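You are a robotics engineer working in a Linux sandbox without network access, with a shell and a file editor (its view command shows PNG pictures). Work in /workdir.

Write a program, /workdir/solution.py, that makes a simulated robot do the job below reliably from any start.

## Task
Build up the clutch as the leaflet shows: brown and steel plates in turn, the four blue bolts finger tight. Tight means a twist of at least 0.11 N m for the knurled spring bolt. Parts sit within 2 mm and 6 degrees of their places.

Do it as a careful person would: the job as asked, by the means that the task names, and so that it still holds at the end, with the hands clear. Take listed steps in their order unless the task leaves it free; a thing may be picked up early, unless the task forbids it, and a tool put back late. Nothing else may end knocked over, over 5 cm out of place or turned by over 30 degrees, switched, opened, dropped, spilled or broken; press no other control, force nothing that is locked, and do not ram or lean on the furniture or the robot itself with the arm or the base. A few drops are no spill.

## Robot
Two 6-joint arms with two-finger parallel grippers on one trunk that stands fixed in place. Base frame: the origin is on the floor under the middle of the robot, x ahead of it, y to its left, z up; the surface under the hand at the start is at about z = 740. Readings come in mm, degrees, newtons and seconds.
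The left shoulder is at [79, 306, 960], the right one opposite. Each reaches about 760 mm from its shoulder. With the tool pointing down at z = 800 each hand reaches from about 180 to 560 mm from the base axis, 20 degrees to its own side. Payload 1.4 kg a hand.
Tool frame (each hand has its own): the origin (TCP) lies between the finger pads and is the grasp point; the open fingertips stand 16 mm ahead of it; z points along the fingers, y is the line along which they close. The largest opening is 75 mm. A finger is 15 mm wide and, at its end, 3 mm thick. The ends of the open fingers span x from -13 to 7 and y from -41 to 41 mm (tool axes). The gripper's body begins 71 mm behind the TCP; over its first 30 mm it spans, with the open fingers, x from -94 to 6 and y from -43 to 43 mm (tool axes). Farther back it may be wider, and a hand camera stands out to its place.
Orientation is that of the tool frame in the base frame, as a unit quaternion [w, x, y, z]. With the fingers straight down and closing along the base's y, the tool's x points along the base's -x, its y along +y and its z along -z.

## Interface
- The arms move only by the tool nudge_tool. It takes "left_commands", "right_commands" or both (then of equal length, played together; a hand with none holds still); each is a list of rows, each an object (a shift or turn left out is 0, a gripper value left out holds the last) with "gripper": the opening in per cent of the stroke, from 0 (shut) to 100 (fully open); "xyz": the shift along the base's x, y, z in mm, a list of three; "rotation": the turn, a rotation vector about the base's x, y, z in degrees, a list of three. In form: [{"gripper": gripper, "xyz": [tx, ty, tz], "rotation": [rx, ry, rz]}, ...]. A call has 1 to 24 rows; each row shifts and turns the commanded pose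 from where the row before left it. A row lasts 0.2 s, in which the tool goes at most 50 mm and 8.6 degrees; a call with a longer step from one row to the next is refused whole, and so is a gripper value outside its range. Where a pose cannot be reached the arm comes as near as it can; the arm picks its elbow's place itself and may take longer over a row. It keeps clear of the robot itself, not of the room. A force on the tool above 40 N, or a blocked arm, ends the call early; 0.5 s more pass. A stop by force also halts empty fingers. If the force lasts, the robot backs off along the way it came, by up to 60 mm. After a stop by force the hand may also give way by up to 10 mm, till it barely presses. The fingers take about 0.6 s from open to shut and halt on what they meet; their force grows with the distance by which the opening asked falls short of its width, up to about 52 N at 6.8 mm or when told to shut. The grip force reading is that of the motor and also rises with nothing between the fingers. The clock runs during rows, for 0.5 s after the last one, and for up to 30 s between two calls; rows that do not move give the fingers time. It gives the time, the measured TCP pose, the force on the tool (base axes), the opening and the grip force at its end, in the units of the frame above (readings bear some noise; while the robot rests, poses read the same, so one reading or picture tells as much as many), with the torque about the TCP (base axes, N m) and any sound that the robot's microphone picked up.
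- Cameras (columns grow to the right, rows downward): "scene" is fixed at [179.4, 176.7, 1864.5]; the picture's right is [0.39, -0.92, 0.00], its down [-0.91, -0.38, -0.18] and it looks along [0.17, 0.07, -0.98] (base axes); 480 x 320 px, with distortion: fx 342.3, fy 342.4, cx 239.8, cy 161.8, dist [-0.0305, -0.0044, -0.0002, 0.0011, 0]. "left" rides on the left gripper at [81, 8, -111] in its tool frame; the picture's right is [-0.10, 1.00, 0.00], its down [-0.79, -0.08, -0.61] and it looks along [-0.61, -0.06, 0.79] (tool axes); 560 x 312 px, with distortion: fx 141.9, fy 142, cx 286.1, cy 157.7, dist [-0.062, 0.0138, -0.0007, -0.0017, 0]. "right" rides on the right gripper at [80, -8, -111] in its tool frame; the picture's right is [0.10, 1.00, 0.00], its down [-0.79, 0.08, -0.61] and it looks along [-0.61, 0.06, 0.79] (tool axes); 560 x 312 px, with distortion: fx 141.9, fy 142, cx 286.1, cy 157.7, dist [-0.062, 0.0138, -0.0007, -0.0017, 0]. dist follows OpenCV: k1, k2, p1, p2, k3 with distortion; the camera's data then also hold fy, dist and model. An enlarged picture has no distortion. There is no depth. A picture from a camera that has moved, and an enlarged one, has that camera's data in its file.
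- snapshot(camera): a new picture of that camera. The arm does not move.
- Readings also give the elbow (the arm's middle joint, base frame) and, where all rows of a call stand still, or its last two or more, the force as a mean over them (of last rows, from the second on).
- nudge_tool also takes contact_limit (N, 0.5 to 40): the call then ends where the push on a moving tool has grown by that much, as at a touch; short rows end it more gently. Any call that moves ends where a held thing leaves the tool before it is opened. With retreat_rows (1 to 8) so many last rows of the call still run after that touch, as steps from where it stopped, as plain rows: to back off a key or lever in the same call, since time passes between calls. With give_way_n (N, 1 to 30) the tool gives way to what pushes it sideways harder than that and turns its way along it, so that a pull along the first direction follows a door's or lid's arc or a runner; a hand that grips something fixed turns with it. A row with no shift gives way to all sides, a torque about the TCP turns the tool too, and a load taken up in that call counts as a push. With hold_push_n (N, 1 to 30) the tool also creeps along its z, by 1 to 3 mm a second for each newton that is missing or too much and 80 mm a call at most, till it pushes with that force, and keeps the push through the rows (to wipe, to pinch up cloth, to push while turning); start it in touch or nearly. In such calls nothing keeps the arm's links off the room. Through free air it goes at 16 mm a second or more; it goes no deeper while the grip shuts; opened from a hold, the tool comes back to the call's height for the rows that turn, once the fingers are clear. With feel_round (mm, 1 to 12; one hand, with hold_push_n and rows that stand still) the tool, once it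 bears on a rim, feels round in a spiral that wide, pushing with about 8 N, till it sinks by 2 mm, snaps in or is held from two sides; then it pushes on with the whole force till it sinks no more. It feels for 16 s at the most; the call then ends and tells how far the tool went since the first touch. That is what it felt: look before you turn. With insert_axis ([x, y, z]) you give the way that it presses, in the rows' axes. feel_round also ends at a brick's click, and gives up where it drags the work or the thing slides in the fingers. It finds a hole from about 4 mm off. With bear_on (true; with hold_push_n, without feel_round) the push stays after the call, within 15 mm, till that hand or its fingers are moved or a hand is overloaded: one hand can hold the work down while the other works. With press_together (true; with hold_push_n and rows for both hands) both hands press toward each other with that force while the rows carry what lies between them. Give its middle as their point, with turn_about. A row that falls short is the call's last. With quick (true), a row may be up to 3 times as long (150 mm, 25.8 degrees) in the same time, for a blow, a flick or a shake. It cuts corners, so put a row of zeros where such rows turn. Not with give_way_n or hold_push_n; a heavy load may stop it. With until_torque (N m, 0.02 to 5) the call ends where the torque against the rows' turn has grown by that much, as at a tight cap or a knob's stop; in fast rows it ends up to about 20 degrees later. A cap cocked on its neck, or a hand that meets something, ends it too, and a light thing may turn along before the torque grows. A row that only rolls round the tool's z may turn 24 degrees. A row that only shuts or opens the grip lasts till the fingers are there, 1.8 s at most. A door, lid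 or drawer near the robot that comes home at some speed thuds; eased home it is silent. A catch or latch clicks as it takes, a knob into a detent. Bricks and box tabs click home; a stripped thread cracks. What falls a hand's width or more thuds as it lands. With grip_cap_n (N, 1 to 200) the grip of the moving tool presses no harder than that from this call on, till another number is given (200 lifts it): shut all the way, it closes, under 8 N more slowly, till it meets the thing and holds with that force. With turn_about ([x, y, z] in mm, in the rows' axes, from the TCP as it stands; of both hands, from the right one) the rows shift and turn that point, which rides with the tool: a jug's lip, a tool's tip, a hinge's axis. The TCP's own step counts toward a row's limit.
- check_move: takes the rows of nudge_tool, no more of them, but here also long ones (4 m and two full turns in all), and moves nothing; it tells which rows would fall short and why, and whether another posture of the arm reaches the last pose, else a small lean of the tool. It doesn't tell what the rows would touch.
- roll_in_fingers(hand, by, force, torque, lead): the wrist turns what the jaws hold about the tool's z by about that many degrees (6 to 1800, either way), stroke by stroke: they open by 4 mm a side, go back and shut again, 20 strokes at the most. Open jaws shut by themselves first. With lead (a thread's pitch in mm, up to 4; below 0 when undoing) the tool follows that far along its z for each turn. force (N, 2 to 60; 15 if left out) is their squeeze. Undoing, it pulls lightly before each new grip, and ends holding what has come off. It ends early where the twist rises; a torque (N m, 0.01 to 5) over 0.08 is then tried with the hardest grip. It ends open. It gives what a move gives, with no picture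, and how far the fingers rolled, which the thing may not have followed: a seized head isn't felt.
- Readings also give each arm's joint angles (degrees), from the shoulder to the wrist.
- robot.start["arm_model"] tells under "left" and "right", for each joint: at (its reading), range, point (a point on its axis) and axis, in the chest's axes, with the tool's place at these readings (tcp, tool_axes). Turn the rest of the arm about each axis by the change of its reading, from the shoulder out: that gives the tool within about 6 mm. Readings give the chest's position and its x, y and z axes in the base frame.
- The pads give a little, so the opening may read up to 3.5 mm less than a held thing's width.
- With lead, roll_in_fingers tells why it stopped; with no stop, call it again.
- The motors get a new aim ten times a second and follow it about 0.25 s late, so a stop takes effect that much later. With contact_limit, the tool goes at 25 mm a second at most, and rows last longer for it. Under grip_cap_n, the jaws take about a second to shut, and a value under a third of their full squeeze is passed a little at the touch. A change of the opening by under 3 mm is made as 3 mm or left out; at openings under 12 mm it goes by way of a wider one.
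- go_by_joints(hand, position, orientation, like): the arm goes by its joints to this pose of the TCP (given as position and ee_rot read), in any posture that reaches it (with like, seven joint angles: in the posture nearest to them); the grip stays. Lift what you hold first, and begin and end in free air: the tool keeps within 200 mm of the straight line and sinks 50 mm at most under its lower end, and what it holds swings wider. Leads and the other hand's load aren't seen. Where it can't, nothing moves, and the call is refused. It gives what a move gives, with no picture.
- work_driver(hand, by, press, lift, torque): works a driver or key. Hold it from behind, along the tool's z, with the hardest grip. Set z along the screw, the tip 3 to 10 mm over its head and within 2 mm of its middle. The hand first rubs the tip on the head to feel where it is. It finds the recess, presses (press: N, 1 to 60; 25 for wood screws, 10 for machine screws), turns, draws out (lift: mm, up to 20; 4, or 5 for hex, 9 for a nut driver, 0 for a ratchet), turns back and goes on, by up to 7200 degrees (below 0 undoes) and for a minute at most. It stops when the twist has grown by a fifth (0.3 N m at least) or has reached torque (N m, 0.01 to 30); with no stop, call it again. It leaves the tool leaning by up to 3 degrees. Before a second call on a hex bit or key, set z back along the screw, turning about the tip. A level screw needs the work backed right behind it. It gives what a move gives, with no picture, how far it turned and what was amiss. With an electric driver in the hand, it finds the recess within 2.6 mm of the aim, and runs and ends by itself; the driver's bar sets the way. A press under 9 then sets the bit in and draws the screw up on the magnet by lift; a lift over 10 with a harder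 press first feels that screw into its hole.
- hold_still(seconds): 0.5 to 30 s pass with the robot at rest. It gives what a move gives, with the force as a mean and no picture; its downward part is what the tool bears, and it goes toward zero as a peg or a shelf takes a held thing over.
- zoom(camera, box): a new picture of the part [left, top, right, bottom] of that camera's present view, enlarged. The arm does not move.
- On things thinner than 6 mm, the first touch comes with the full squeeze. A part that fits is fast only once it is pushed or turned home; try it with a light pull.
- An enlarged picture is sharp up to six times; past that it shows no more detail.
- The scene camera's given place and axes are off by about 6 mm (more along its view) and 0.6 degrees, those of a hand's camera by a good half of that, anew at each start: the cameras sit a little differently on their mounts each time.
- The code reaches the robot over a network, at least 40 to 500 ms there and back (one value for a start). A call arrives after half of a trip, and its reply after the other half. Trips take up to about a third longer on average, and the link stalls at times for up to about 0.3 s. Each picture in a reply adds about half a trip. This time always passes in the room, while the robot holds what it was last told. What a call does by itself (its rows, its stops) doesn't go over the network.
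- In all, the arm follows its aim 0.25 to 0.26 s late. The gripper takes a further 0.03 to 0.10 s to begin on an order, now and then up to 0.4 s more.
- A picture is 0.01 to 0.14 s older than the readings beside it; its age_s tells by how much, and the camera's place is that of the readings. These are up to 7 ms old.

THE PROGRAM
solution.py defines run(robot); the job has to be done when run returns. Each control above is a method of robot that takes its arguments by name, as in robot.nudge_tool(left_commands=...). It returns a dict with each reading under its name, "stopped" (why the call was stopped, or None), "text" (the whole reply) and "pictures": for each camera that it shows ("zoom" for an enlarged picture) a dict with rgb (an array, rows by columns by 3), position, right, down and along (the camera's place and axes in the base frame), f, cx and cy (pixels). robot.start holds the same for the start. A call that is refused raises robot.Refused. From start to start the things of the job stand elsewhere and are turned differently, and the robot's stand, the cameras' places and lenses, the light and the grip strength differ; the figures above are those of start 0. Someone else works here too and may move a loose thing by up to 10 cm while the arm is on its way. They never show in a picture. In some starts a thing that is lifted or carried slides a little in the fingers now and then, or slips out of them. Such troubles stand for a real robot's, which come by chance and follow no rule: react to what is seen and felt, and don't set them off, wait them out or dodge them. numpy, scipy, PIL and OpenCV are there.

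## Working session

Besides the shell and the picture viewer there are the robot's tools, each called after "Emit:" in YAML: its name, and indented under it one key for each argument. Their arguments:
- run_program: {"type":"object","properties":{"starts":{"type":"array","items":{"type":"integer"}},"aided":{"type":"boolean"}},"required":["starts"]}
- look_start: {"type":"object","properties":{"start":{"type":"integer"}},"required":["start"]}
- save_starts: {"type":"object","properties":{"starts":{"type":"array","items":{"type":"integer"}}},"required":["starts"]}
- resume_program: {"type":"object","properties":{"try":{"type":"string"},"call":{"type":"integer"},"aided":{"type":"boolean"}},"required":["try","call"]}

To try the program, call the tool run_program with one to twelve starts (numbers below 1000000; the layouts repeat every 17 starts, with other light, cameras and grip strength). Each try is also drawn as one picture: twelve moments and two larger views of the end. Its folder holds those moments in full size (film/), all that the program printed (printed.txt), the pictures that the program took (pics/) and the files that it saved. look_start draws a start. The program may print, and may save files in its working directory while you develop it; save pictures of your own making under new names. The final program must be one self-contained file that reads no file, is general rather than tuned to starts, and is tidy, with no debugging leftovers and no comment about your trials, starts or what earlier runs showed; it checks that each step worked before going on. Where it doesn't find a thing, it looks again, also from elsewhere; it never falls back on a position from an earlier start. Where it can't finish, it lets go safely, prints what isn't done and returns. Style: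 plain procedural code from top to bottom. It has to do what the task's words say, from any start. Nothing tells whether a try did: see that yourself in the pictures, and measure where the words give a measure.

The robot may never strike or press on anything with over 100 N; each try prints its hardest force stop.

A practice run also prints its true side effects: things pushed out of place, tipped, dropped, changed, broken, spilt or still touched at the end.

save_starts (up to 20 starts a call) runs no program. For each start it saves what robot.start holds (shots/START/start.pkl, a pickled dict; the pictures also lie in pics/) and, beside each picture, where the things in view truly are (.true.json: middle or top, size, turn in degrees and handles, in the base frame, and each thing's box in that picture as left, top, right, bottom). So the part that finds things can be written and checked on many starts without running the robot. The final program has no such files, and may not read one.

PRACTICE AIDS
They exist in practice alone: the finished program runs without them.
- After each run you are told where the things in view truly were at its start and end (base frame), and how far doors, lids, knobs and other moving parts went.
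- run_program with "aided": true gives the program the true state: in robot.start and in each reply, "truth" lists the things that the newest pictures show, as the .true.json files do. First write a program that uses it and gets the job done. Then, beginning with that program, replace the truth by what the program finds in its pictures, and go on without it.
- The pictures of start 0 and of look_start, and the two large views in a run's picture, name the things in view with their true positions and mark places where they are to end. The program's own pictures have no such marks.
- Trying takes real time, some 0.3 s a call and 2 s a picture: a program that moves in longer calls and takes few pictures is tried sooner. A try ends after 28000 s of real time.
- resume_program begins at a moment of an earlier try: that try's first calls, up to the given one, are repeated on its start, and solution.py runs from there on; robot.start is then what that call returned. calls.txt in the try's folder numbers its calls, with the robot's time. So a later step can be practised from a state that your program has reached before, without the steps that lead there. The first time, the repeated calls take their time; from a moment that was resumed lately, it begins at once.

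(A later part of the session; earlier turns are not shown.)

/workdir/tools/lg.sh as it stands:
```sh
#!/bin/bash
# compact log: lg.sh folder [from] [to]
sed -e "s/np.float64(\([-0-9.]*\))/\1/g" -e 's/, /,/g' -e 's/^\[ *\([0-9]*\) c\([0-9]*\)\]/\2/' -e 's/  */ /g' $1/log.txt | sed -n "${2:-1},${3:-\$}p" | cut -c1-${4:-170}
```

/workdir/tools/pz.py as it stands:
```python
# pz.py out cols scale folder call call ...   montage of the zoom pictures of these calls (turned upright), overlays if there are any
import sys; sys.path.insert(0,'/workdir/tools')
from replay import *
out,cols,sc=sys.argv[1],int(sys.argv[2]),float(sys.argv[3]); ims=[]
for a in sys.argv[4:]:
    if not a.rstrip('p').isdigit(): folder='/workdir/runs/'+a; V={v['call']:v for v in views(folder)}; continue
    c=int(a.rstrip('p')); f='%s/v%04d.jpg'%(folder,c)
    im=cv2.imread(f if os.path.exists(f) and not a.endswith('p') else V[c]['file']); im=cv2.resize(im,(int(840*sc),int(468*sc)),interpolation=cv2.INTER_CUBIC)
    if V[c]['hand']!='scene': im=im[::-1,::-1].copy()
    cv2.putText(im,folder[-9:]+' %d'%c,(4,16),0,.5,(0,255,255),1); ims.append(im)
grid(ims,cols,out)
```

View /tmp/m.png

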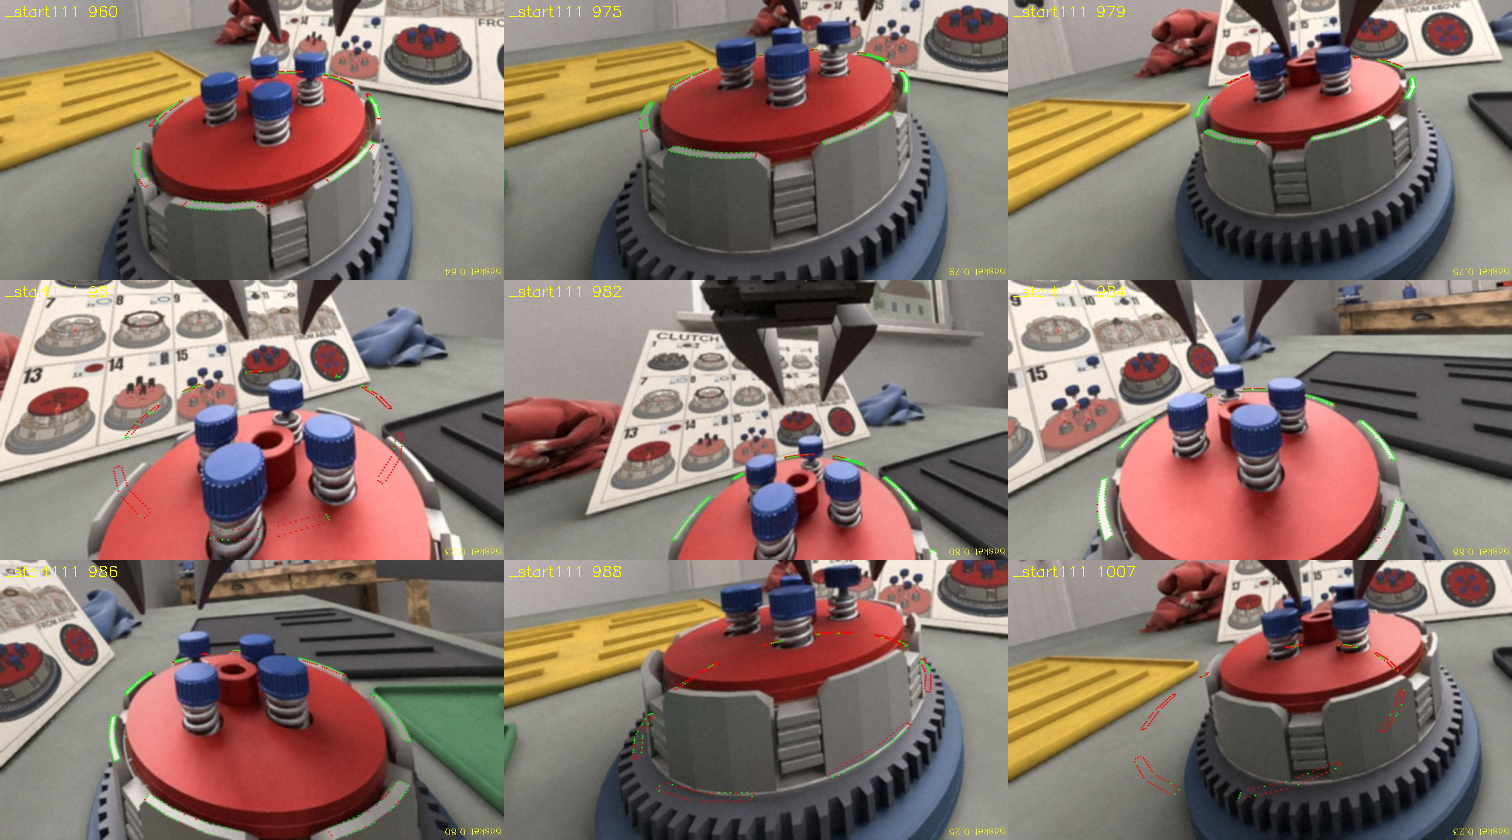

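```bash
cd /workdir && n=$(grep -n "DONE 8" runs/034_start116/log.txt | cut -d: -f1); tools/lg.sh runs/034_start116 $n $((n+22)) 220; echo ...; n=$(grep -n "DONE 10" runs/034_start116/log.txt | cut -d: -f1); m=$(grep -n "DONE 11" runs/034_start116/log.txt | cut -d: -f1); tools/lg.sh runs/034_start116 $n $m 170 | grep -v "^[0-9]* basket 0.[89][0-9]* $" | awk 'NR<62 || NR>235'
```

```text
331 DONE 8 push rod real 862 cpu 47
331 plan left pusher [572.0,11.0,782.0] w 11.5 head -44 lean 37 40 cost 1 43
333 green tray 0.91 ([4.08,0.16,4.02,0.32,-0.33,-0.22],1.0)
334 find left {'pusher': (1,[0.84,0.62]),'needle b': (1,[1.0,0.0]),'washer': (0,[0.58,0.24]),'spring': (0,[0.27,0.26]),'bolt': (3,[1.0,1.0,0.99,0.38,0.33])}
334 found pusher [0.34,-0.52,0.08,0.1,-0.5,2.14] 0.51 5 True
334 plan left pusher [572.0,11.0,782.0] w 11.5 head -47 lean 37 40 cost 3 44
336 part 0.07 [3.64,2.12,4.75,-0.05,0.04,-0.0]
337 part 0.25 [14.59,-24.34,7.19,0.03,-0.02,0.03]
337 TROUBLE pusher RuntimeError the pusher is lost from sight
342 basket 0.97 ([2.19,-0.31,8.43,-0.32,-0.77,0.03],1.0)
342 landmark basket [5.6,-1.33,0.0,0.0,0.0,0.03]
343 green tray 1.0 ([0.69,0.14,12.43,-0.81,0.87,-0.16],1.0)
343 landmark green tray [3.39,-1.1,0.0,0.0,0.0,-0.16]
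343 plan left pusher [572.0,11.0,782.0] w 11.5 head -39 lean 37 40 cost 99 140
346 green tray 0.91 ([-0.28,0.89,0.23,0.23,0.19,0.09],1.0)
347 find left {'pusher': (1,[0.76,0.6]),'needle b': (1,[1.0,0.0]),'washer': (0,[0.62,0.26]),'spring': (0,[0.26,0.24,0.23]),'bolt': (2,[1.0,0.98,0.36,0.29,0.28])}
347 found pusher [12.99,31.54,0.01,0.15,-0.31,2.13] 0.34 4 True
347 plan left pusher [572.0,11.0,782.0] w 11.5 head -37 lean 37 40 cost 54 96
350 part 0.78 [-2.13,-2.67,-1.19,0.12,0.22,0.0]
350 steer 0.0 aside [-0.36,1.71,0.08] above 18.57 turn 0.69 pressed 0.0
352 part 0.74 [0.97,-0.14,-0.02,0.11,0.16,-0.0]
352 steer 0.0 aside [-0.43,0.66,0.05] above 0.51 turn 0.41 pressed 0.0
353 grip 10.0 59.7 [-0.13,-0.84,-0.49,-0.17,0.35,0.12]
...
401 DONE 10 needle bearing real 1082 cpu 63
401 plan left washer [572.0,11.0,798.0] w 25.6 head -47 lean 37 40 cost 21 97
403 green tray 0.86 ([2.71,-0.57,3.92,0.16,-0.5,0.17],0.71)
404 find left {'washer': (1,[1.0,0.39]),'spring': (0,[0.27]),'bolt': (2,[1.0,1.0,0.39,0.23,0.22])}
404 found washer [-1.3,2.39,1.09,-0.41,-0.48,0.0] 0.63 3 True
404 plan left washer [572.0,11.0,798.0] w 25.6 head -41 lean 38 40 cost 27 106
406 part 0.97 [0.28,-2.27,0.39,-0.29,-0.26,-0.04]
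406 steer 0.0 aside [-1.97,0.62,0.12] above 11.09 turn 0.56 pressed 0.0
408 part 1.0 [0.2,-1.1,-0.13,-0.27,-0.28,-0.0]
408 steer 0.0 aside [-0.23,1.09,0.06] above -0.9 turn 0.41 pressed 0.0
409 grip 24.0 60.2 [-0.52,-0.97,0.92,0.13,0.3,-0.29]
410 bring left washer 10 71.46 [29.18,53.07,73.48,15.71,89.94,-2.76]
412 basket 0.91 ([-0.14,1.96,-1.84,0.31,0.41,0.18],1.0)
413 held 0.91 [0.22,-0.26,1.96,7.53,-6.08,0.0] 24.0
415 held 0.89 [0.14,-0.27,1.95,7.05,-5.97,-0.0] 24.0
415 steer 3.5 aside [-2.04,1.31,0.13] above 12.18 turn 0.27 pressed 0.0
417 held 0.91 [0.29,-0.29,1.94,7.27,-6.14,-0.0] 24.0
417 steer 3.5 aside [-1.91,0.99,0.12] above 2.81 turn 0.12 pressed 0.0
419 held 0.9 [0.24,-0.3,1.93,7.19,-6.15,-0.0] 24.0
419 steer 3.5 aside [0.73,0.05,-0.03] above 3.74 turn 0.14 pressed 0.0
421 lower -2.5 aside [0.59,0.27,-0.02] above -1.39 turn 0.15 [-0.4,0.3,1.6]
423 lower -5.5 aside [2.61,1.61,-0.08] above -2.51 turn 0.59 [-2.6,1.1,3.8]
425 lower -8.5 aside [5.04,1.7,-0.21] above -2.46 turn 1.33 [0.5,-0.2,4.1]
427 lower -11.5 aside [7.84,1.59,-0.36] above -2.41 turn 2.24 [-2.8,0.6,5.3]
429 held 0.93 [0.29,-0.29,1.92,7.24,-6.21,-0.0] 24.0
429 steer 3.5 aside [0.45,0.81,-0.0] above 3.88 turn 0.27 pressed 0.0
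431 held 0.89 [0.32,-0.32,1.92,7.35,-6.35,-0.0] 24.0
431 steer 3.5 aside [1.46,-0.23,-0.08] above 3.24 turn 0.33 pressed 0.0
433 held 0.92 [0.23,-0.28,1.92,7.39,-6.27,-0.0] 24.0
433 steer 3.5 aside [-0.91,0.86,0.07] above 3.09 turn 0.29 pressed 0.0
435 held 0.88 [0.19,-0.26,1.96,7.35,-6.29,0.0] 24.0
435 steer 3.5 aside [-0.49,0.47,0.04] above 2.99 turn 0.33 pressed 0.0
437 lower -2.5 aside [-1.24,0.41,0.07] above -0.63 turn 0.44 [-0.6,-0.3,2.5]
439 lower -5.5 aside [0.02,0.54,0.01] above -1.72 turn 0.71 [0.8,0.5,3.3]
441 lower -8.5 aside [2.97,1.62,-0.11] above -2.59 turn 1.45 [-3.0,1.7,4.3]
443 lower -11.5 aside [4.62,1.6,-0.19] above -2.57 turn 2.05 [-2.2,1.7,5.7]
445 held 0.88 [0.27,-0.29,1.92,7.34,-6.41,-0.0] 24.0
445 steer 3.5 aside [-0.39,0.89,0.04] above 5.33 turn 0.19 pressed 0.0
447 held 0.88 [0.29,-0.33,1.89,7.38,-6.44,0.0] 24.0
447 steer 3.5 aside [0.26,-0.08,-0.01] above 4.08 turn 0.35 pressed 0.0
449 lower -2.5 aside [0.98,0.25,-0.04] above -1.61 turn 0.68 [-0.2,0.7,3.1]
451 lower -5.5 aside [2.92,1.48,-0.11] above -2.61 turn 1.3 [-2.2,1.3,3.3]
453 lower -8.5 aside [4.98,1.5,-0.21] above -2.65 turn 1.9 [-1.6,1.6,5.3]
455 lower -11.5 aside [6.89,1.41,-0.32] above -2.55 turn 2.47 [-1.9,1.7,7.2]
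457 held 0.91 [0.41,-0.36,1.87,7.61,-6.58,0.0] 24.0
457 steer 3.5 aside [-0.5,-0.31,0.02] above 2.95 turn 0.53 pressed 0.0
459 lower -2.5 aside [0.87,0.15,-0.04] above -1.6 turn 0.66 [-2.0,0.4,1.9]
461 lower -5.5 aside [2.47,1.3,-0.09] above -2.62 turn 1.03 [-5.1,2.8,4.3]
463 lower -8.5 aside [4.94,1.56,-0.21] above -2.7 turn 1.55 [-2.6,1.4,4.4]
465 lower -11.5 aside [6.48,1.55,-0.29] above -2.62 turn 2.01 [-0.9,0.0,7.3]
467 held 0.88 [0.42,-0.25,1.86,7.52,-6.77,-0.0] 24.0
467 steer 3.5 aside [0.45,0.52,-0.01] above 1.75 turn 0.68 pressed 0.0
469 lower -2.5 aside [-0.73,0.66,0.05] above -1.14 turn 0.79 [-3.5,1.4,1.5]
471 lower -5.5 aside [1.97,1.09,-0.07] above -2.48 turn 1.21 [-2.1,1.3,3.0]
473 lower -8.5 aside [4.62,1.61,-0.19] above -2.65 turn 2.02 [-0.2,-0.2,4.2]
475 lower -11.5 aside [5.83,1.59,-0.26] above -2.64 turn 2.42 [-2.9,1.2,5.7]
477 held 0.9 [0.3,-0.3,1.91,7.49,-6.68,-0.0] 24.0
477 steer 3.5 aside [-1.62,0.89,0.1] above 4.7 turn 0.38 pressed 0.0
479 held 0.89 [0.27,-0.31,1.92,7.64,-6.76,0.0] 24.0
479 steer 3.5 aside [-1.43,-0.33,0.06] above 3.25 turn 0.48 pressed 0.0
481 held 0.88 [0.29,-0.3,1.92,7.6,-6.75,-0.0] 24.0
777 basket 0.98 ([-8.65,-0.67,-6.41,-0.22,0.81,0.01],1.0)
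791 find left {'washer': (0,[0.09,0.09]),'spring': (2,[0.89,0.83,0.21]),'bolt': (0,[0.41,0.4,0.26,0.25,0.22])}
805 fallen scene washer 191 [(0.93,[318.0,-13.0,5.0],27),(0.93,[317.0,-12.0,11.0],28),(0.93,[317.0,-12.0,13.0],52),(0.53,[655.0,33.0,13.0],63)]
805 plan left washer [572.0,11.0,798.0] w 25.6 head -41 lean 16 40 cost 45 115
808 green tray 0.92 ([19.77,0.05,7.14,1.26,-0.67,0.44],1.0)
809 fallen left washer 32 [(0.93,[316.0,-11.0,9.0],28),(0.74,[314.0,-9.0,12.0],27),(0.73,[314.0,-9.0,12.0],27),(0.56,[277.0,-23.0,15.0],62)]
809 found washer [-0.74,-0.36,-2.61,0.1,-0.11,60.2] 27.89 0 True
809 plan left washer [572.0,11.0,798.0] w 25.6 head -45 lean 24 52 cost 43 127
812 part 0.84 [-0.89,-0.44,1.11,0.4,0.03,0.0]
812 steer 0.0 aside [-0.6,1.34,0.63] above 12.2 turn 0.42 pressed 0.0
814 part 0.83 [-0.03,-0.86,-1.02,-0.94,-0.55,0.0]
814 steer 0.0 aside [-0.59,2.12,0.74] above -1.13 turn 1.39 pressed 0.0
815 grip 24.0 60.0 [-0.9,-2.18,3.87,-1.15,-0.76,0.2]
816 bring left washer 10 73.3 [28.65,47.03,92.14,-6.64,88.51,-3.6]
818 basket 0.88 ([7.7,-3.01,-0.31,0.38,-0.3,0.82],1.0)
819 held 0.97 [-0.03,0.02,0.47,5.85,-3.41,0.0] 24.0
821 basket 0.73 
821 held 0.93 [0.19,-0.08,0.55,5.69,-3.81,0.0] 24.0
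821 steer 3.5 aside [-2.14,2.12,0.18] above 12.98 turn 0.43 pressed 0.0
823 basket 0.62 
823 held 1.0 [0.17,0.03,0.58,5.88,-3.98,0.0] 24.0
823 steer 3.5 aside [-0.62,0.53,0.05] above 3.15 turn 0.62 pressed 0.0
825 basket 0.6 ([1.02,-1.16,-0.12,-0.02,-0.1,-0.08],1.0)
825 lower -2.5 aside [-1.79,0.89,0.12] above -3.13 turn 0.48 [-3.9,1.8,2.8]
829 SEAT washer 1.0 [0.31,0.7,0.75,-0.25,-0.36,0.0]
830 TRUE washer [564.0,12.0] 90.0 [(1.0,1.0,[788.0,790.0],0)]
830 DONE 11 washer real 2542 cpu 126
```

```bash
cd /workdir && tools/lg.sh runs/034_start116 | awk '$1>=655 && $1<=700' | cut -c1-200 | tail -32; python3 tools/pz.py /tmp/m.png 3 0.6 034_start116 334 336 337 408 413 419 423 427 821
```

```text
663 basket 0.83 
663 lower -2.5 aside [5.23,-0.72,-0.27] above -0.64 turn 0.86 [-4.4,2.1,4.1]
665 basket 0.8 
665 lower -5.5 aside [6.25,-0.96,-0.34] above -0.3 turn 0.9 [-3.5,2.1,7.0]
666 TROUBLE washer RuntimeError the washer doesn't go in
670 basket 0.99 ([2.14,-0.25,8.55,-0.26,-0.73,-0.02],1.0)
670 landmark basket [5.6,-1.29,0.0,0.0,0.0,-0.02]
671 green tray 1.0 ([0.71,0.1,12.37,-0.81,0.96,-0.15],1.0)
671 landmark green tray [3.4,-1.13,0.0,0.0,0.0,-0.15]
671 bring left washer 5 9.38 [46.3,27.86,137.11,-23.03,88.17,15.09]
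674 green tray 0.88 ([-3.95,0.47,-4.84,-0.46,0.65,-0.26],0.91)
675 held 0.91 [0.41,-0.2,1.97,11.2,-9.67,-0.0] 23.2
677 green tray 0.85 
677 held 0.98 [0.27,-0.21,1.89,8.3,-8.93,-0.0] 23.2
677 steer 3.5 aside [-5.23,3.97,0.37] above 12.71 turn 2.7 pressed 0.0
679 green tray 0.85 
679 held 0.98 [0.24,-0.21,1.88,8.4,-8.99,-0.0] 23.2
679 steer 3.5 aside [0.61,-2.05,-0.1] above 12.22 turn 0.45 pressed 0.0
681 green tray 0.88 
681 held 0.97 [0.29,-0.17,1.83,8.32,-9.21,0.0] 23.2
681 steer 3.5 aside [0.15,2.32,0.07] above 2.4 turn 0.46 pressed 0.0
683 green tray 0.88 
683 lower 0.0 aside [2.71,1.31,-0.09] above 2.37 turn 1.42 [-2.8,2.2,6.1]
686 plan left washer [572.0,11.0,798.0] w 25.6 head -42 lean 37 40 cost 21 101
688 green tray 0.88 ([0.48,5.86,1.96,0.49,-0.06,0.21],0.92)
689 find left {'washer': (0,[0.32,0.26]),'spring': (0,[]),'bolt': (3,[1.0,1.0,0.98,0.23,0.21])}
689 TROUBLE washer RuntimeError the washer is not where it was seen
694 basket 0.99 ([2.21,-0.25,8.43,-0.25,-0.75,-0.0],1.0)
694 landmark basket [5.62,-1.27,0.0,0.0,0.0,-0.0]
695 green tray 1.0 ([0.91,0.05,11.96,-0.86,0.74,-0.14],1.0)
695 landmark green tray [3.51,-1.14,0.0,0.0,0.0,-0.14]
698 green tray 0.99 ([-10.03,5.4,2.29,-1.09,1.37,-1.22],1.0)
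```

View /tmp/m.png

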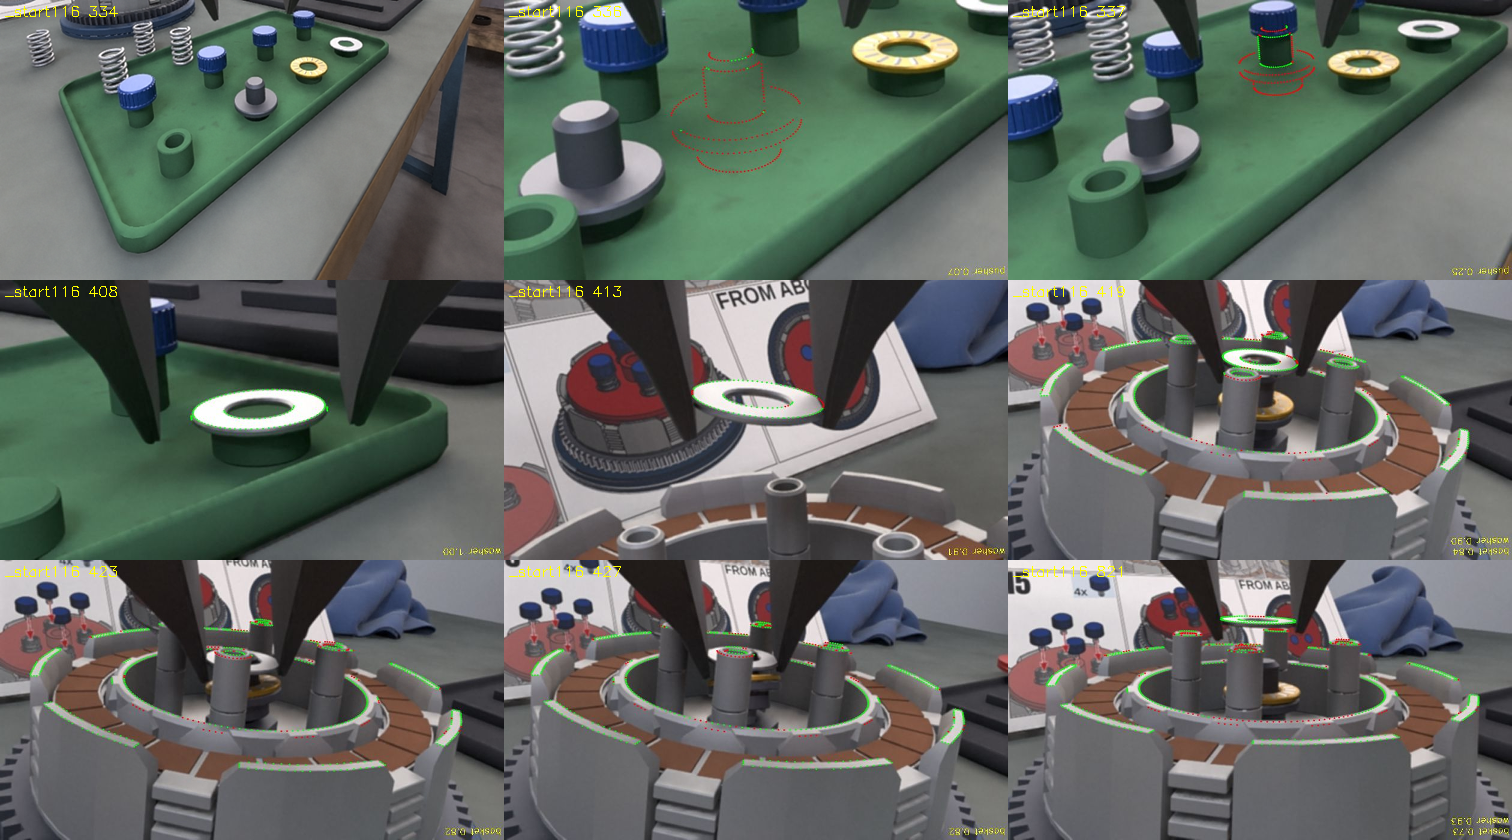

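```bash
cd /workdir && tools/lg.sh runs/034_start102 | awk '$1>=262 && $1<=330' | grep -v "^[0-9]* basket 0.[89][0-9]* $" | cut -c1-170; echo; tools/lg.sh runs/034_start104 | awk '$1>=556 && $1<=600' | grep -v "^[0-9]* basket 0.[789][0-9]* $" | cut -c1-170; echo; tools/lg.sh runs/034_start109 | awk '$1>=455 && $1<=505' | cut -c1-200 | head -20
```

```text
263 held 0.84 [-0.24,-0.73,1.34,-1.49,1.12,-0.01] 6.9
263 steer 3.5 aside [-0.16,-0.46,0.01] above 4.89 turn 0.42 pressed 0.0
265 lower -2.5 aside [-1.51,-0.47,0.12] above -2.52 turn 0.5 [0.1,-0.7,3.8]
267 lower -5.5 aside [-1.5,-0.44,0.12] above -2.52 turn 0.52 [2.9,-0.4,10.1]
269 lower -8.5 aside [-1.5,-0.46,0.12] above -2.55 turn 0.45 [3.1,-0.4,14.3]
271 lower -11.5 aside [-1.46,-0.47,0.12] above -2.58 turn 0.29 [3.5,-0.7,17.5]
273 held 0.87 [-0.21,-0.67,1.36,-1.39,1.04,-0.01] 6.9
273 steer 3.5 aside [1.53,-0.44,-0.11] above 3.92 turn 0.38 pressed 0.0
275 held 0.86 [-1.83,-2.54,1.0,-5.02,4.22,-0.03] 6.9
275 steer 3.5 aside [-1.99,0.38,0.15] above 3.2 turn 5.19 pressed 0.0
277 held 0.83 [-0.12,-0.56,1.48,-1.24,0.82,-0.01] 6.9
277 steer 3.5 aside [3.42,0.51,-0.26] above 14.46 turn 5.08 pressed 0.0
279 held 0.87 [-0.22,-0.64,1.29,-1.35,1.1,-0.0] 6.9
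279 steer 3.5 aside [0.13,-0.37,-0.01] above 10.55 turn 0.18 pressed 0.0
281 held 0.87 [-1.29,-1.77,1.14,-3.53,3.1,-0.02] 6.9
281 steer 3.5 aside [-2.3,0.17,0.17] above 3.52 turn 3.17 pressed 0.0
283 held 0.79 [-0.31,-0.77,1.42,-1.7,1.15,-0.01] 6.9
283 steer 3.5 aside [0.42,0.1,-0.03] above 4.81 turn 2.46 pressed 0.0
285 held 0.8 [-1.89,-2.52,1.12,-5.02,4.31,-0.02] 6.9
285 steer 3.5 aside [-1.89,0.28,0.14] above 2.89 turn 4.1 pressed 0.0
287 held 0.8 [-0.28,-0.68,1.43,-1.46,1.09,-0.01] 6.9
287 steer 3.5 aside [1.64,0.25,-0.12] above 4.67 turn 4.39 pressed 0.0
289 held 0.87 [-0.27,-0.72,1.34,-1.53,1.1,-0.01] 6.9
289 steer 3.5 aside [1.5,0.63,-0.12] above 3.11 turn 0.21 pressed 0.0
291 held 0.88 [-2.22,-2.72,0.98,-5.4,4.86,-0.03] 6.9
291 steer 3.5 aside [-2.07,-0.06,0.15] above 3.14 turn 5.39 pressed 0.0
293 held 0.92 [-0.14,-0.52,1.42,-1.34,0.74,-0.02] 6.9
293 steer 3.5 aside [1.84,-0.12,-0.14] above 14.32 turn 5.92 pressed 0.0
295 held 0.81 [-0.27,-0.7,1.4,-1.45,1.2,-0.01] 6.9
295 steer 3.5 aside [-0.18,-0.33,0.01] above 9.81 turn 0.54 pressed 0.0
296 TROUBLE push rod RuntimeError the hand doesn't settle at its goal
299 basket 0.95 ([0.72,0.38,-2.11,-0.29,-0.18,0.04],1.0)
299 landmark basket [-0.1,0.05,0.0,0.0,0.0,0.04]
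300 green tray 1.0 ([-0.88,-0.26,2.47,-0.37,-0.01,-0.44],1.0)
300 landmark green tray [-0.4,0.15,0.0,0.0,0.0,-0.44]
300 bring left push rod 310 0.85 [0.61,48.56,74.21,51.96,89.36,0.42]
302 basket 0.96 ([-3.33,-0.81,-0.17,-0.01,0.11,-0.02],1.0)
303 held 0.81 [-0.43,-0.69,1.58,-1.49,1.08,0.11] 6.9
305 held 0.9 [-0.24,-0.63,1.24,-1.39,0.98,0.0] 6.9
305 steer 3.5 aside [-2.95,-1.28,0.22] above 12.37 turn 0.33 pressed 0.0
307 held 0.83 [-0.28,-0.69,1.4,-1.45,1.13,-0.01] 6.9
307 steer 3.5 aside [-0.14,0.93,0.0] above 3.89 turn 0.27 pressed 0.0
309 held 0.81 [-0.31,-0.72,1.34,-1.6,1.18,-0.01] 6.9
309 steer 3.5 aside [-0.31,0.68,0.02] above 3.6 turn 0.22 pressed 0.0
311 lower -2.5 aside [-0.57,0.77,0.04] above -2.33 turn 0.21 [0.4,-0.3,2.5]
313 lower -5.5 aside [-0.6,0.78,0.04] above -2.53 turn 0.28 [4.4,-0.5,9.4]
315 lower -8.5 aside [-0.6,0.77,0.04] above -2.54 turn 0.37 [2.6,-0.7,13.9]
317 lower -11.5 aside [-0.61,0.74,0.04] above -2.53 turn 0.46 [1.9,-0.2,17.4]
319 held 0.67 [0.48,0.1,-0.01,0.6,-0.59,-0.0] 6.9
319 steer 3.5 aside [1.83,0.41,-0.14] above 1.86 turn 2.9 pressed 0.0
321 held 0.84 [-2.12,-2.81,0.98,-5.63,4.81,-0.04] 6.9
321 steer 3.5 aside [-2.89,0.27,0.21] above 3.44 turn 8.36 pressed 0.0
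323 held 0.83 [-0.06,-0.54,1.43,-1.23,0.7,-0.01] 6.9
323 steer 3.5 aside [2.79,-0.1,-0.21] above 14.96 turn 5.95 pressed 0.0
325 held 0.75 [-0.23,-0.7,1.38,-1.42,1.15,-0.01] 6.9
325 steer 3.5 aside [-0.06,0.32,0.0] above 10.32 turn 0.53 pressed 0.0
327 held 0.84 [-0.2,-0.68,1.34,-1.38,0.98,-0.01] 6.9
327 steer 3.5 aside [0.02,-0.66,0.0] above 4.19 turn 0.49 pressed 0.0
329 lower -2.5 aside [-1.71,-0.67,0.13] above -2.58 turn 0.57 [0.6,-0.1,3.0]

556 held 0.83 [0.26,0.08,-0.61,0.34,0.24,0.01] 17.8
556 steer 3.5 aside [1.63,-0.2,0.05] above 5.35 turn 0.75 pressed 2.45
558 held 0.84 [0.31,0.15,-0.69,0.58,0.54,0.02] 17.8
558 steer 3.5 aside [-0.82,-0.33,-0.03] above 5.19 turn 0.26 pressed 2.45
560 lower -2.5 aside [0.1,0.11,0.0] above -1.47 turn 0.33 [-1.1,0.4,1.9]
562 lower -5.5 aside [-0.72,0.32,-0.02] above -5.93 turn 0.36 [-3.8,0.9,0.9]
565 bolt 0.89 [0.05,-0.0,72.86]
565 stroke 52 60 60
567 basket 0.64 ([-2.62,0.63,-2.59,0.04,0.51,0.29],0.96)
567 steer 0.0 aside [-1.54,-2.17,0.03] above 7.12 turn 0.91 pressed 0.0
569 basket 0.61 ([-0.12,0.07,0.43,-0.14,0.11,-0.03],1.0)
569 steer 0.0 aside [2.2,0.49,0.02] above -0.21 turn 0.8 pressed 0.0
571 basket 0.71 ([0.92,0.54,2.91,0.01,-0.45,0.04],1.0)
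571 learn [1.82,-1.38,7.7] [-0.58,-1.1,-0.23]
573 basket 0.67 ([0.37,-0.82,0.93,0.0,-0.21,-0.27],1.0)
573 learn [0.29,-0.46,1.86] [0.53,-0.64,-0.55]
575 basket 0.75 ([0.43,2.02,-3.13,0.24,0.28,-0.02],1.0)
575 learn [-3.55,1.89,-11.77] [0.4,1.91,-0.09]
577 basket 0.78 ([0.44,0.1,-2.36,0.04,-0.09,-0.02],1.0)
577 learn [-0.17,0.95,-1.66] [-0.4,0.02,0.53]
579 basket 0.65 
579 bolt 0.8 [0.11,-0.01,73.04]
579 steer 0.0 aside [-1.19,0.22,-0.02] above 1.96 turn 0.53 pressed 0.0
581 basket 0.65 
581 bolt 0.84 [0.1,0.02,73.0]
581 steer 0.0 aside [0.3,0.08,0.0] above 2.62 turn 0.42 pressed 2.5
583 basket 0.66 
583 bolt 0.91 [0.04,0.13,72.43]
583 steer 0.0 aside [0.57,0.64,-0.01] above -0.8 turn 0.24 pressed 0.0
584 stroke 0 head 72.7 twist 0.12 18.9 14.9 [10.4,-0.71,2.0] [-7.8,0.0,0.1]
585 TEXT left hand out of reach,approached as far as the arm can: row 1 (row 1: the arm can't take that pose from this posture; short by 0.0 mm and 3.0 degrees)
587 bolt 0.49 [0.06,0.01,72.54]
587 steer 0.0 aside [-2.66,-7.88,0.14] above -6.58 turn 120.16 pressed 0.0
590 basket 0.62 
590 bolt 0.13 [0.02,-0.01,74.27]
590 steer 0.0 aside [-6.06,4.67,-0.18] above 15.61 turn 1.11 pressed 1.51
592 basket 0.65 
592 bolt 0.26 [-0.04,0.04,71.35]
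592 steer 0.0 aside [0.62,0.22,0.0] above 17.08 turn 1.56 pressed 4.06
594 basket 0.64 
594 bolt 0.2 [-0.02,0.02,71.48]
594 steer 0.0 aside [-0.05,-1.32,0.03] above 0.03 turn 0.34 pressed 0.0
595 stroke 1 head 72.37 twist 0.16 0.0 0.0 [2.86,0.61,-0.31] [-9.2,-0.1,0.8]
597 TROUBLE bolt RuntimeError the bolt doesn't get tight
598 LOOSE bolt [614.14,100.69,813.07] []

455 held 0.92 [0.18,-0.13,0.43,-0.11,0.07,-0.02] 23.1
455 steer 3.5 aside [0.47,0.04,0.01] above 3.38 turn 0.74 pressed 0.0
457 green tray 0.81 
457 lower 0.0 aside [-0.6,-0.1,-0.02] above 0.45 turn 0.78 [-2.6,-1.6,2.7]
460 plan left pressure plate [565.0,117.0,806.0] w 23.8 head -51 lean 24 24 cost 4 48
465 find left {'pressure': (0,[0.34,0.27])}
465 TROUBLE pressure plate RuntimeError the pressure plate is not where it was seen
470 basket 0.86 ([0.42,-0.79,7.5,-0.06,-0.57,-0.05],1.0)
470 landmark basket [10.04,-23.0,0.0,0.0,0.0,-0.05]
471 green tray 0.66 ([2.71,-17.21,-9.31,0.55,-0.6,1.83],1.0)
471 landmark green tray [-7.78,8.81,0.0,0.0,0.0,1.83]
491 find scene {'pressure': (0,[0.35,0.3])}
494 basket 0.96 ([-21.84,34.26,1.95,-0.44,-0.96,-1.56],1.0)
```

```bash
cd /workdir && tools/lg.sh runs/034_start102 | awk '$1>=225 && $1<=262 || $1>=329 && $1<=400' | grep -v "^[0-9]* basket 0.[89][0-9]* $" | cut -c1-170 | head -75; echo; tools/lg.sh runs/034_start109 | awk '$1>=494 && $1<=560' | cut -c1-200 | head -24; python3 tools/pz.py /tmp/m.png 3 0.6 034_start102 263 267 275 277 034_start109 457 465 034_start104 587 590 594
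```

```text
225 held 0.86 [-0.25,-0.64,1.32,-1.35,1.05,-0.01] 6.9
225 steer 3.5 aside [-0.53,0.33,0.04] above 3.36 turn 0.24 pressed 0.0
227 lower -2.5 aside [-0.48,0.45,0.03] above -1.57 turn 0.26 [-0.4,-0.6,1.5]
229 lower -5.5 aside [-0.87,0.43,0.06] above -2.53 turn 0.25 [3.1,0.0,8.8]
231 lower -8.5 aside [-0.86,0.43,0.06] above -2.54 turn 0.32 [3.1,-0.7,12.1]
233 lower -11.5 aside [-0.92,0.4,0.07] above -2.51 turn 0.47 [2.3,-1.1,17.0]
235 held 0.81 [-0.27,-0.69,1.41,-1.43,1.21,-0.01] 6.9
235 steer 3.5 aside [0.76,0.33,-0.06] above 3.55 turn 0.25 pressed 0.0
237 lower -2.5 aside [0.04,0.4,-0.01] above -2.13 turn 0.26 [-0.4,0.6,1.5]
239 lower -5.5 aside [-0.03,0.43,-0.0] above -2.44 turn 0.23 [2.4,0.3,8.4]
241 lower -8.5 aside [-0.05,0.41,0.0] above -2.48 turn 0.31 [2.9,-0.5,12.9]
243 lower -11.5 aside [0.02,0.43,-0.0] above -2.51 turn 0.31 [2.1,-0.7,16.5]
245 held 0.78 [-0.27,-0.65,1.34,-1.48,1.11,-0.02] 6.9
245 steer 3.5 aside [-0.73,0.37,0.05] above 3.5 turn 0.09 pressed 0.0
247 lower -2.5 aside [0.01,0.43,-0.0] above -2.03 turn 0.11 [-0.2,-1.0,2.2]
249 lower -5.5 aside [-0.2,0.46,0.01] above -2.49 turn 0.07 [3.7,0.8,9.0]
251 lower -8.5 aside [-0.15,0.44,0.01] above -2.56 turn 0.15 [1.9,0.7,13.0]
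253 lower -11.5 aside [-0.07,0.48,0.0] above -2.57 turn 0.27 [2.3,0.1,16.9]
255 held 0.76 [-1.92,-2.88,-1.05,-5.79,3.58,-0.07] 6.9
255 steer 3.5 aside [-1.92,0.3,0.14] above 0.53 turn 4.99 pressed 0.0
257 held 0.72 [-0.0,-0.46,1.37,-1.05,0.67,-0.01] 6.9
257 steer 3.5 aside [2.28,0.13,-0.17] above 7.77 turn 5.45 pressed 0.0
259 held 0.77 [0.65,0.33,0.1,1.04,-0.92,-0.0] 6.9
259 steer 3.5 aside [2.06,-0.07,-0.15] above 9.49 turn 2.76 pressed 0.0
261 held 0.89 [-0.25,-0.54,1.25,-1.14,1.12,-0.01] 6.9
261 steer 3.5 aside [-1.28,0.54,0.09] above 3.43 turn 2.88 pressed 0.0
329 lower -2.5 aside [-1.71,-0.67,0.13] above -2.58 turn 0.57 [0.6,-0.1,3.0]
331 lower -5.5 aside [-1.7,-0.65,0.13] above -2.58 turn 0.56 [4.1,-0.2,10.5]
333 lower -8.5 aside [-1.7,-0.66,0.13] above -2.64 turn 0.52 [2.8,-0.5,13.9]
335 lower -11.5 aside [-1.67,-0.66,0.13] above -2.63 turn 0.37 [1.4,0.0,17.9]
337 held 0.82 [-0.25,-0.68,1.36,-1.39,1.12,-0.0] 6.9
337 steer 3.5 aside [-1.41,0.62,0.1] above 3.69 turn 0.17 pressed 0.0
339 held 0.87 [-0.33,-0.74,1.34,-1.53,1.21,-0.01] 6.9
339 steer 3.5 aside [-0.04,0.06,0.0] above 3.21 turn 0.4 pressed 0.0
341 lower -2.5 aside [-0.27,0.13,0.02] above -2.59 turn 0.46 [0.2,-0.5,1.3]
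343 lower -5.5 aside [-0.23,0.15,0.02] above -2.55 turn 0.42 [-0.6,-1.6,7.1]
345 lower -8.5 aside [-0.19,0.15,0.01] above -2.61 turn 0.36 [2.6,-0.3,12.0]
347 lower -11.5 aside [-0.21,0.14,0.02] above -2.61 turn 0.33 [1.8,0.8,17.3]
349 held 0.84 [-0.32,-0.77,1.4,-1.58,1.33,-0.01] 6.9
349 steer 3.5 aside [0.78,0.76,-0.06] above 3.41 turn 0.55 pressed 0.0
351 held 0.8 [-0.35,-0.74,1.36,-1.52,1.27,-0.01] 6.9
351 steer 3.5 aside [0.35,0.08,-0.03] above 3.6 turn 0.56 pressed 0.0
353 lower -2.5 aside [-0.19,0.1,0.01] above -2.53 turn 0.5 [-0.7,0.0,1.2]
355 lower -5.5 aside [-0.21,0.11,0.01] above -2.63 turn 0.51 [-5.0,-0.8,6.6]
357 lower -8.5 aside [-0.17,0.12,0.01] above -2.59 turn 0.37 [3.3,-0.5,13.3]
359 lower -11.5 aside [-0.16,0.11,0.01] above -2.62 turn 0.36 [-1.6,-0.6,16.2]
361 held 0.82 [-0.39,-0.79,1.36,-1.77,1.41,-0.01] 6.9
361 steer 3.5 aside [2.26,0.45,-0.17] above 3.41 turn 0.61 pressed 0.0
363 held 0.81 [-0.31,-0.73,1.35,-1.6,1.11,-0.01] 6.9
363 steer 3.5 aside [0.9,-0.31,-0.06] above 3.86 turn 0.37 pressed 0.0
365 held 0.84 [-0.26,-0.67,1.34,-1.43,1.14,0.0] 6.9
365 steer 3.5 aside [0.48,0.18,-0.04] above 4.13 turn 0.3 pressed 0.0
367 lower -2.5 aside [-1.64,0.19,0.12] above -2.52 turn 0.25 [1.0,-0.4,1.2]
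369 lower -5.5 aside [-1.65,0.22,0.12] above -2.61 turn 0.21 [1.0,-0.9,8.1]
371 lower -8.5 aside [-1.61,0.19,0.12] above -2.62 turn 0.19 [3.8,0.1,14.2]
373 lower -11.5 aside [-1.56,0.21,0.12] above -2.61 turn 0.22 [1.8,-0.7,16.9]
375 held 0.84 [-1.16,-1.78,1.27,-3.5,3.02,-0.01] 6.9
375 steer 3.5 aside [-4.84,0.33,0.35] above 2.26 turn 3.09 pressed 0.0
377 held 0.86 [-0.08,-0.57,1.34,-1.29,0.81,-0.01] 6.9
377 steer 3.5 aside [2.55,-0.47,-0.19] above 4.66 turn 3.12 pressed 0.0
379 held 0.81 [-0.18,-0.63,1.31,-1.29,0.96,-0.01] 6.9
379 steer 3.5 aside [-0.07,-0.12,0.01] above 3.21 turn 0.15 pressed 0.0
381 lower -2.5 aside [1.0,-0.11,-0.07] above -3.03 turn 0.1 [0.4,0.9,2.5]
383 lower -5.5 aside [1.38,-0.09,-0.1] above -5.49 turn 0.08 [-3.1,-0.9,1.1]
387 SEAT push rod 0.75 [-0.21,0.02,-0.21,0.02,-0.28,-0.0]
388 TRUE push rod [499.0,291.0] -92.0 [(0.0,0.0,[746.0,782.0],0)]
388 DONE 8 push rod real 1213 cpu 55
388 plan left pusher [500.0,279.0,782.0] w 11.5 head -44 lean 7 8 cost 39 55
390 green tray 0.81 ([-5.48,8.14,-2.07,0.52,0.98,-0.34],1.0)
391 find left {'pusher': (1,[0.94,0.58]),'needle b': (1,[1.0,0.0]),'washer': (0,[0.81,0.27]),'spring': (0,[0.23,0.19,0.18,0.18,0.17]),'bolt': (2,[1.0,1.0,0.38,0.32,0.21])
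391 found pusher [-2.47,0.23,0.8,0.07,-0.65,-0.26] 0.66 4 True
391 plan left pusher [500.0,279.0,782.0] w 11.5 head -49 lean 6 8 cost 42 58
393 part 0.9 [3.58,0.24,-0.69,0.23,-0.62,-0.03]
393 steer 0.0 aside [-1.09,-2.99,0.27] above 18.73 turn 0.27 pressed 0.0
395 part 0.88 [2.03,0.33,-0.18,0.35,-0.59,-0.04]

494 basket 0.96 ([-21.84,34.26,1.95,-0.44,-0.96,-1.56],1.0)
515 find left {'pressure': (0,[0.34,0.23])}
517 basket 0.76 ([-5.57,6.01,-9.54,1.22,0.52,0.2],0.88)
537 find left {'pressure': (0,[0.18,0.16])}
541 basket 0.24 ([-20.47,39.11,5.51,0.25,-2.99,-30.81],1.0)
```

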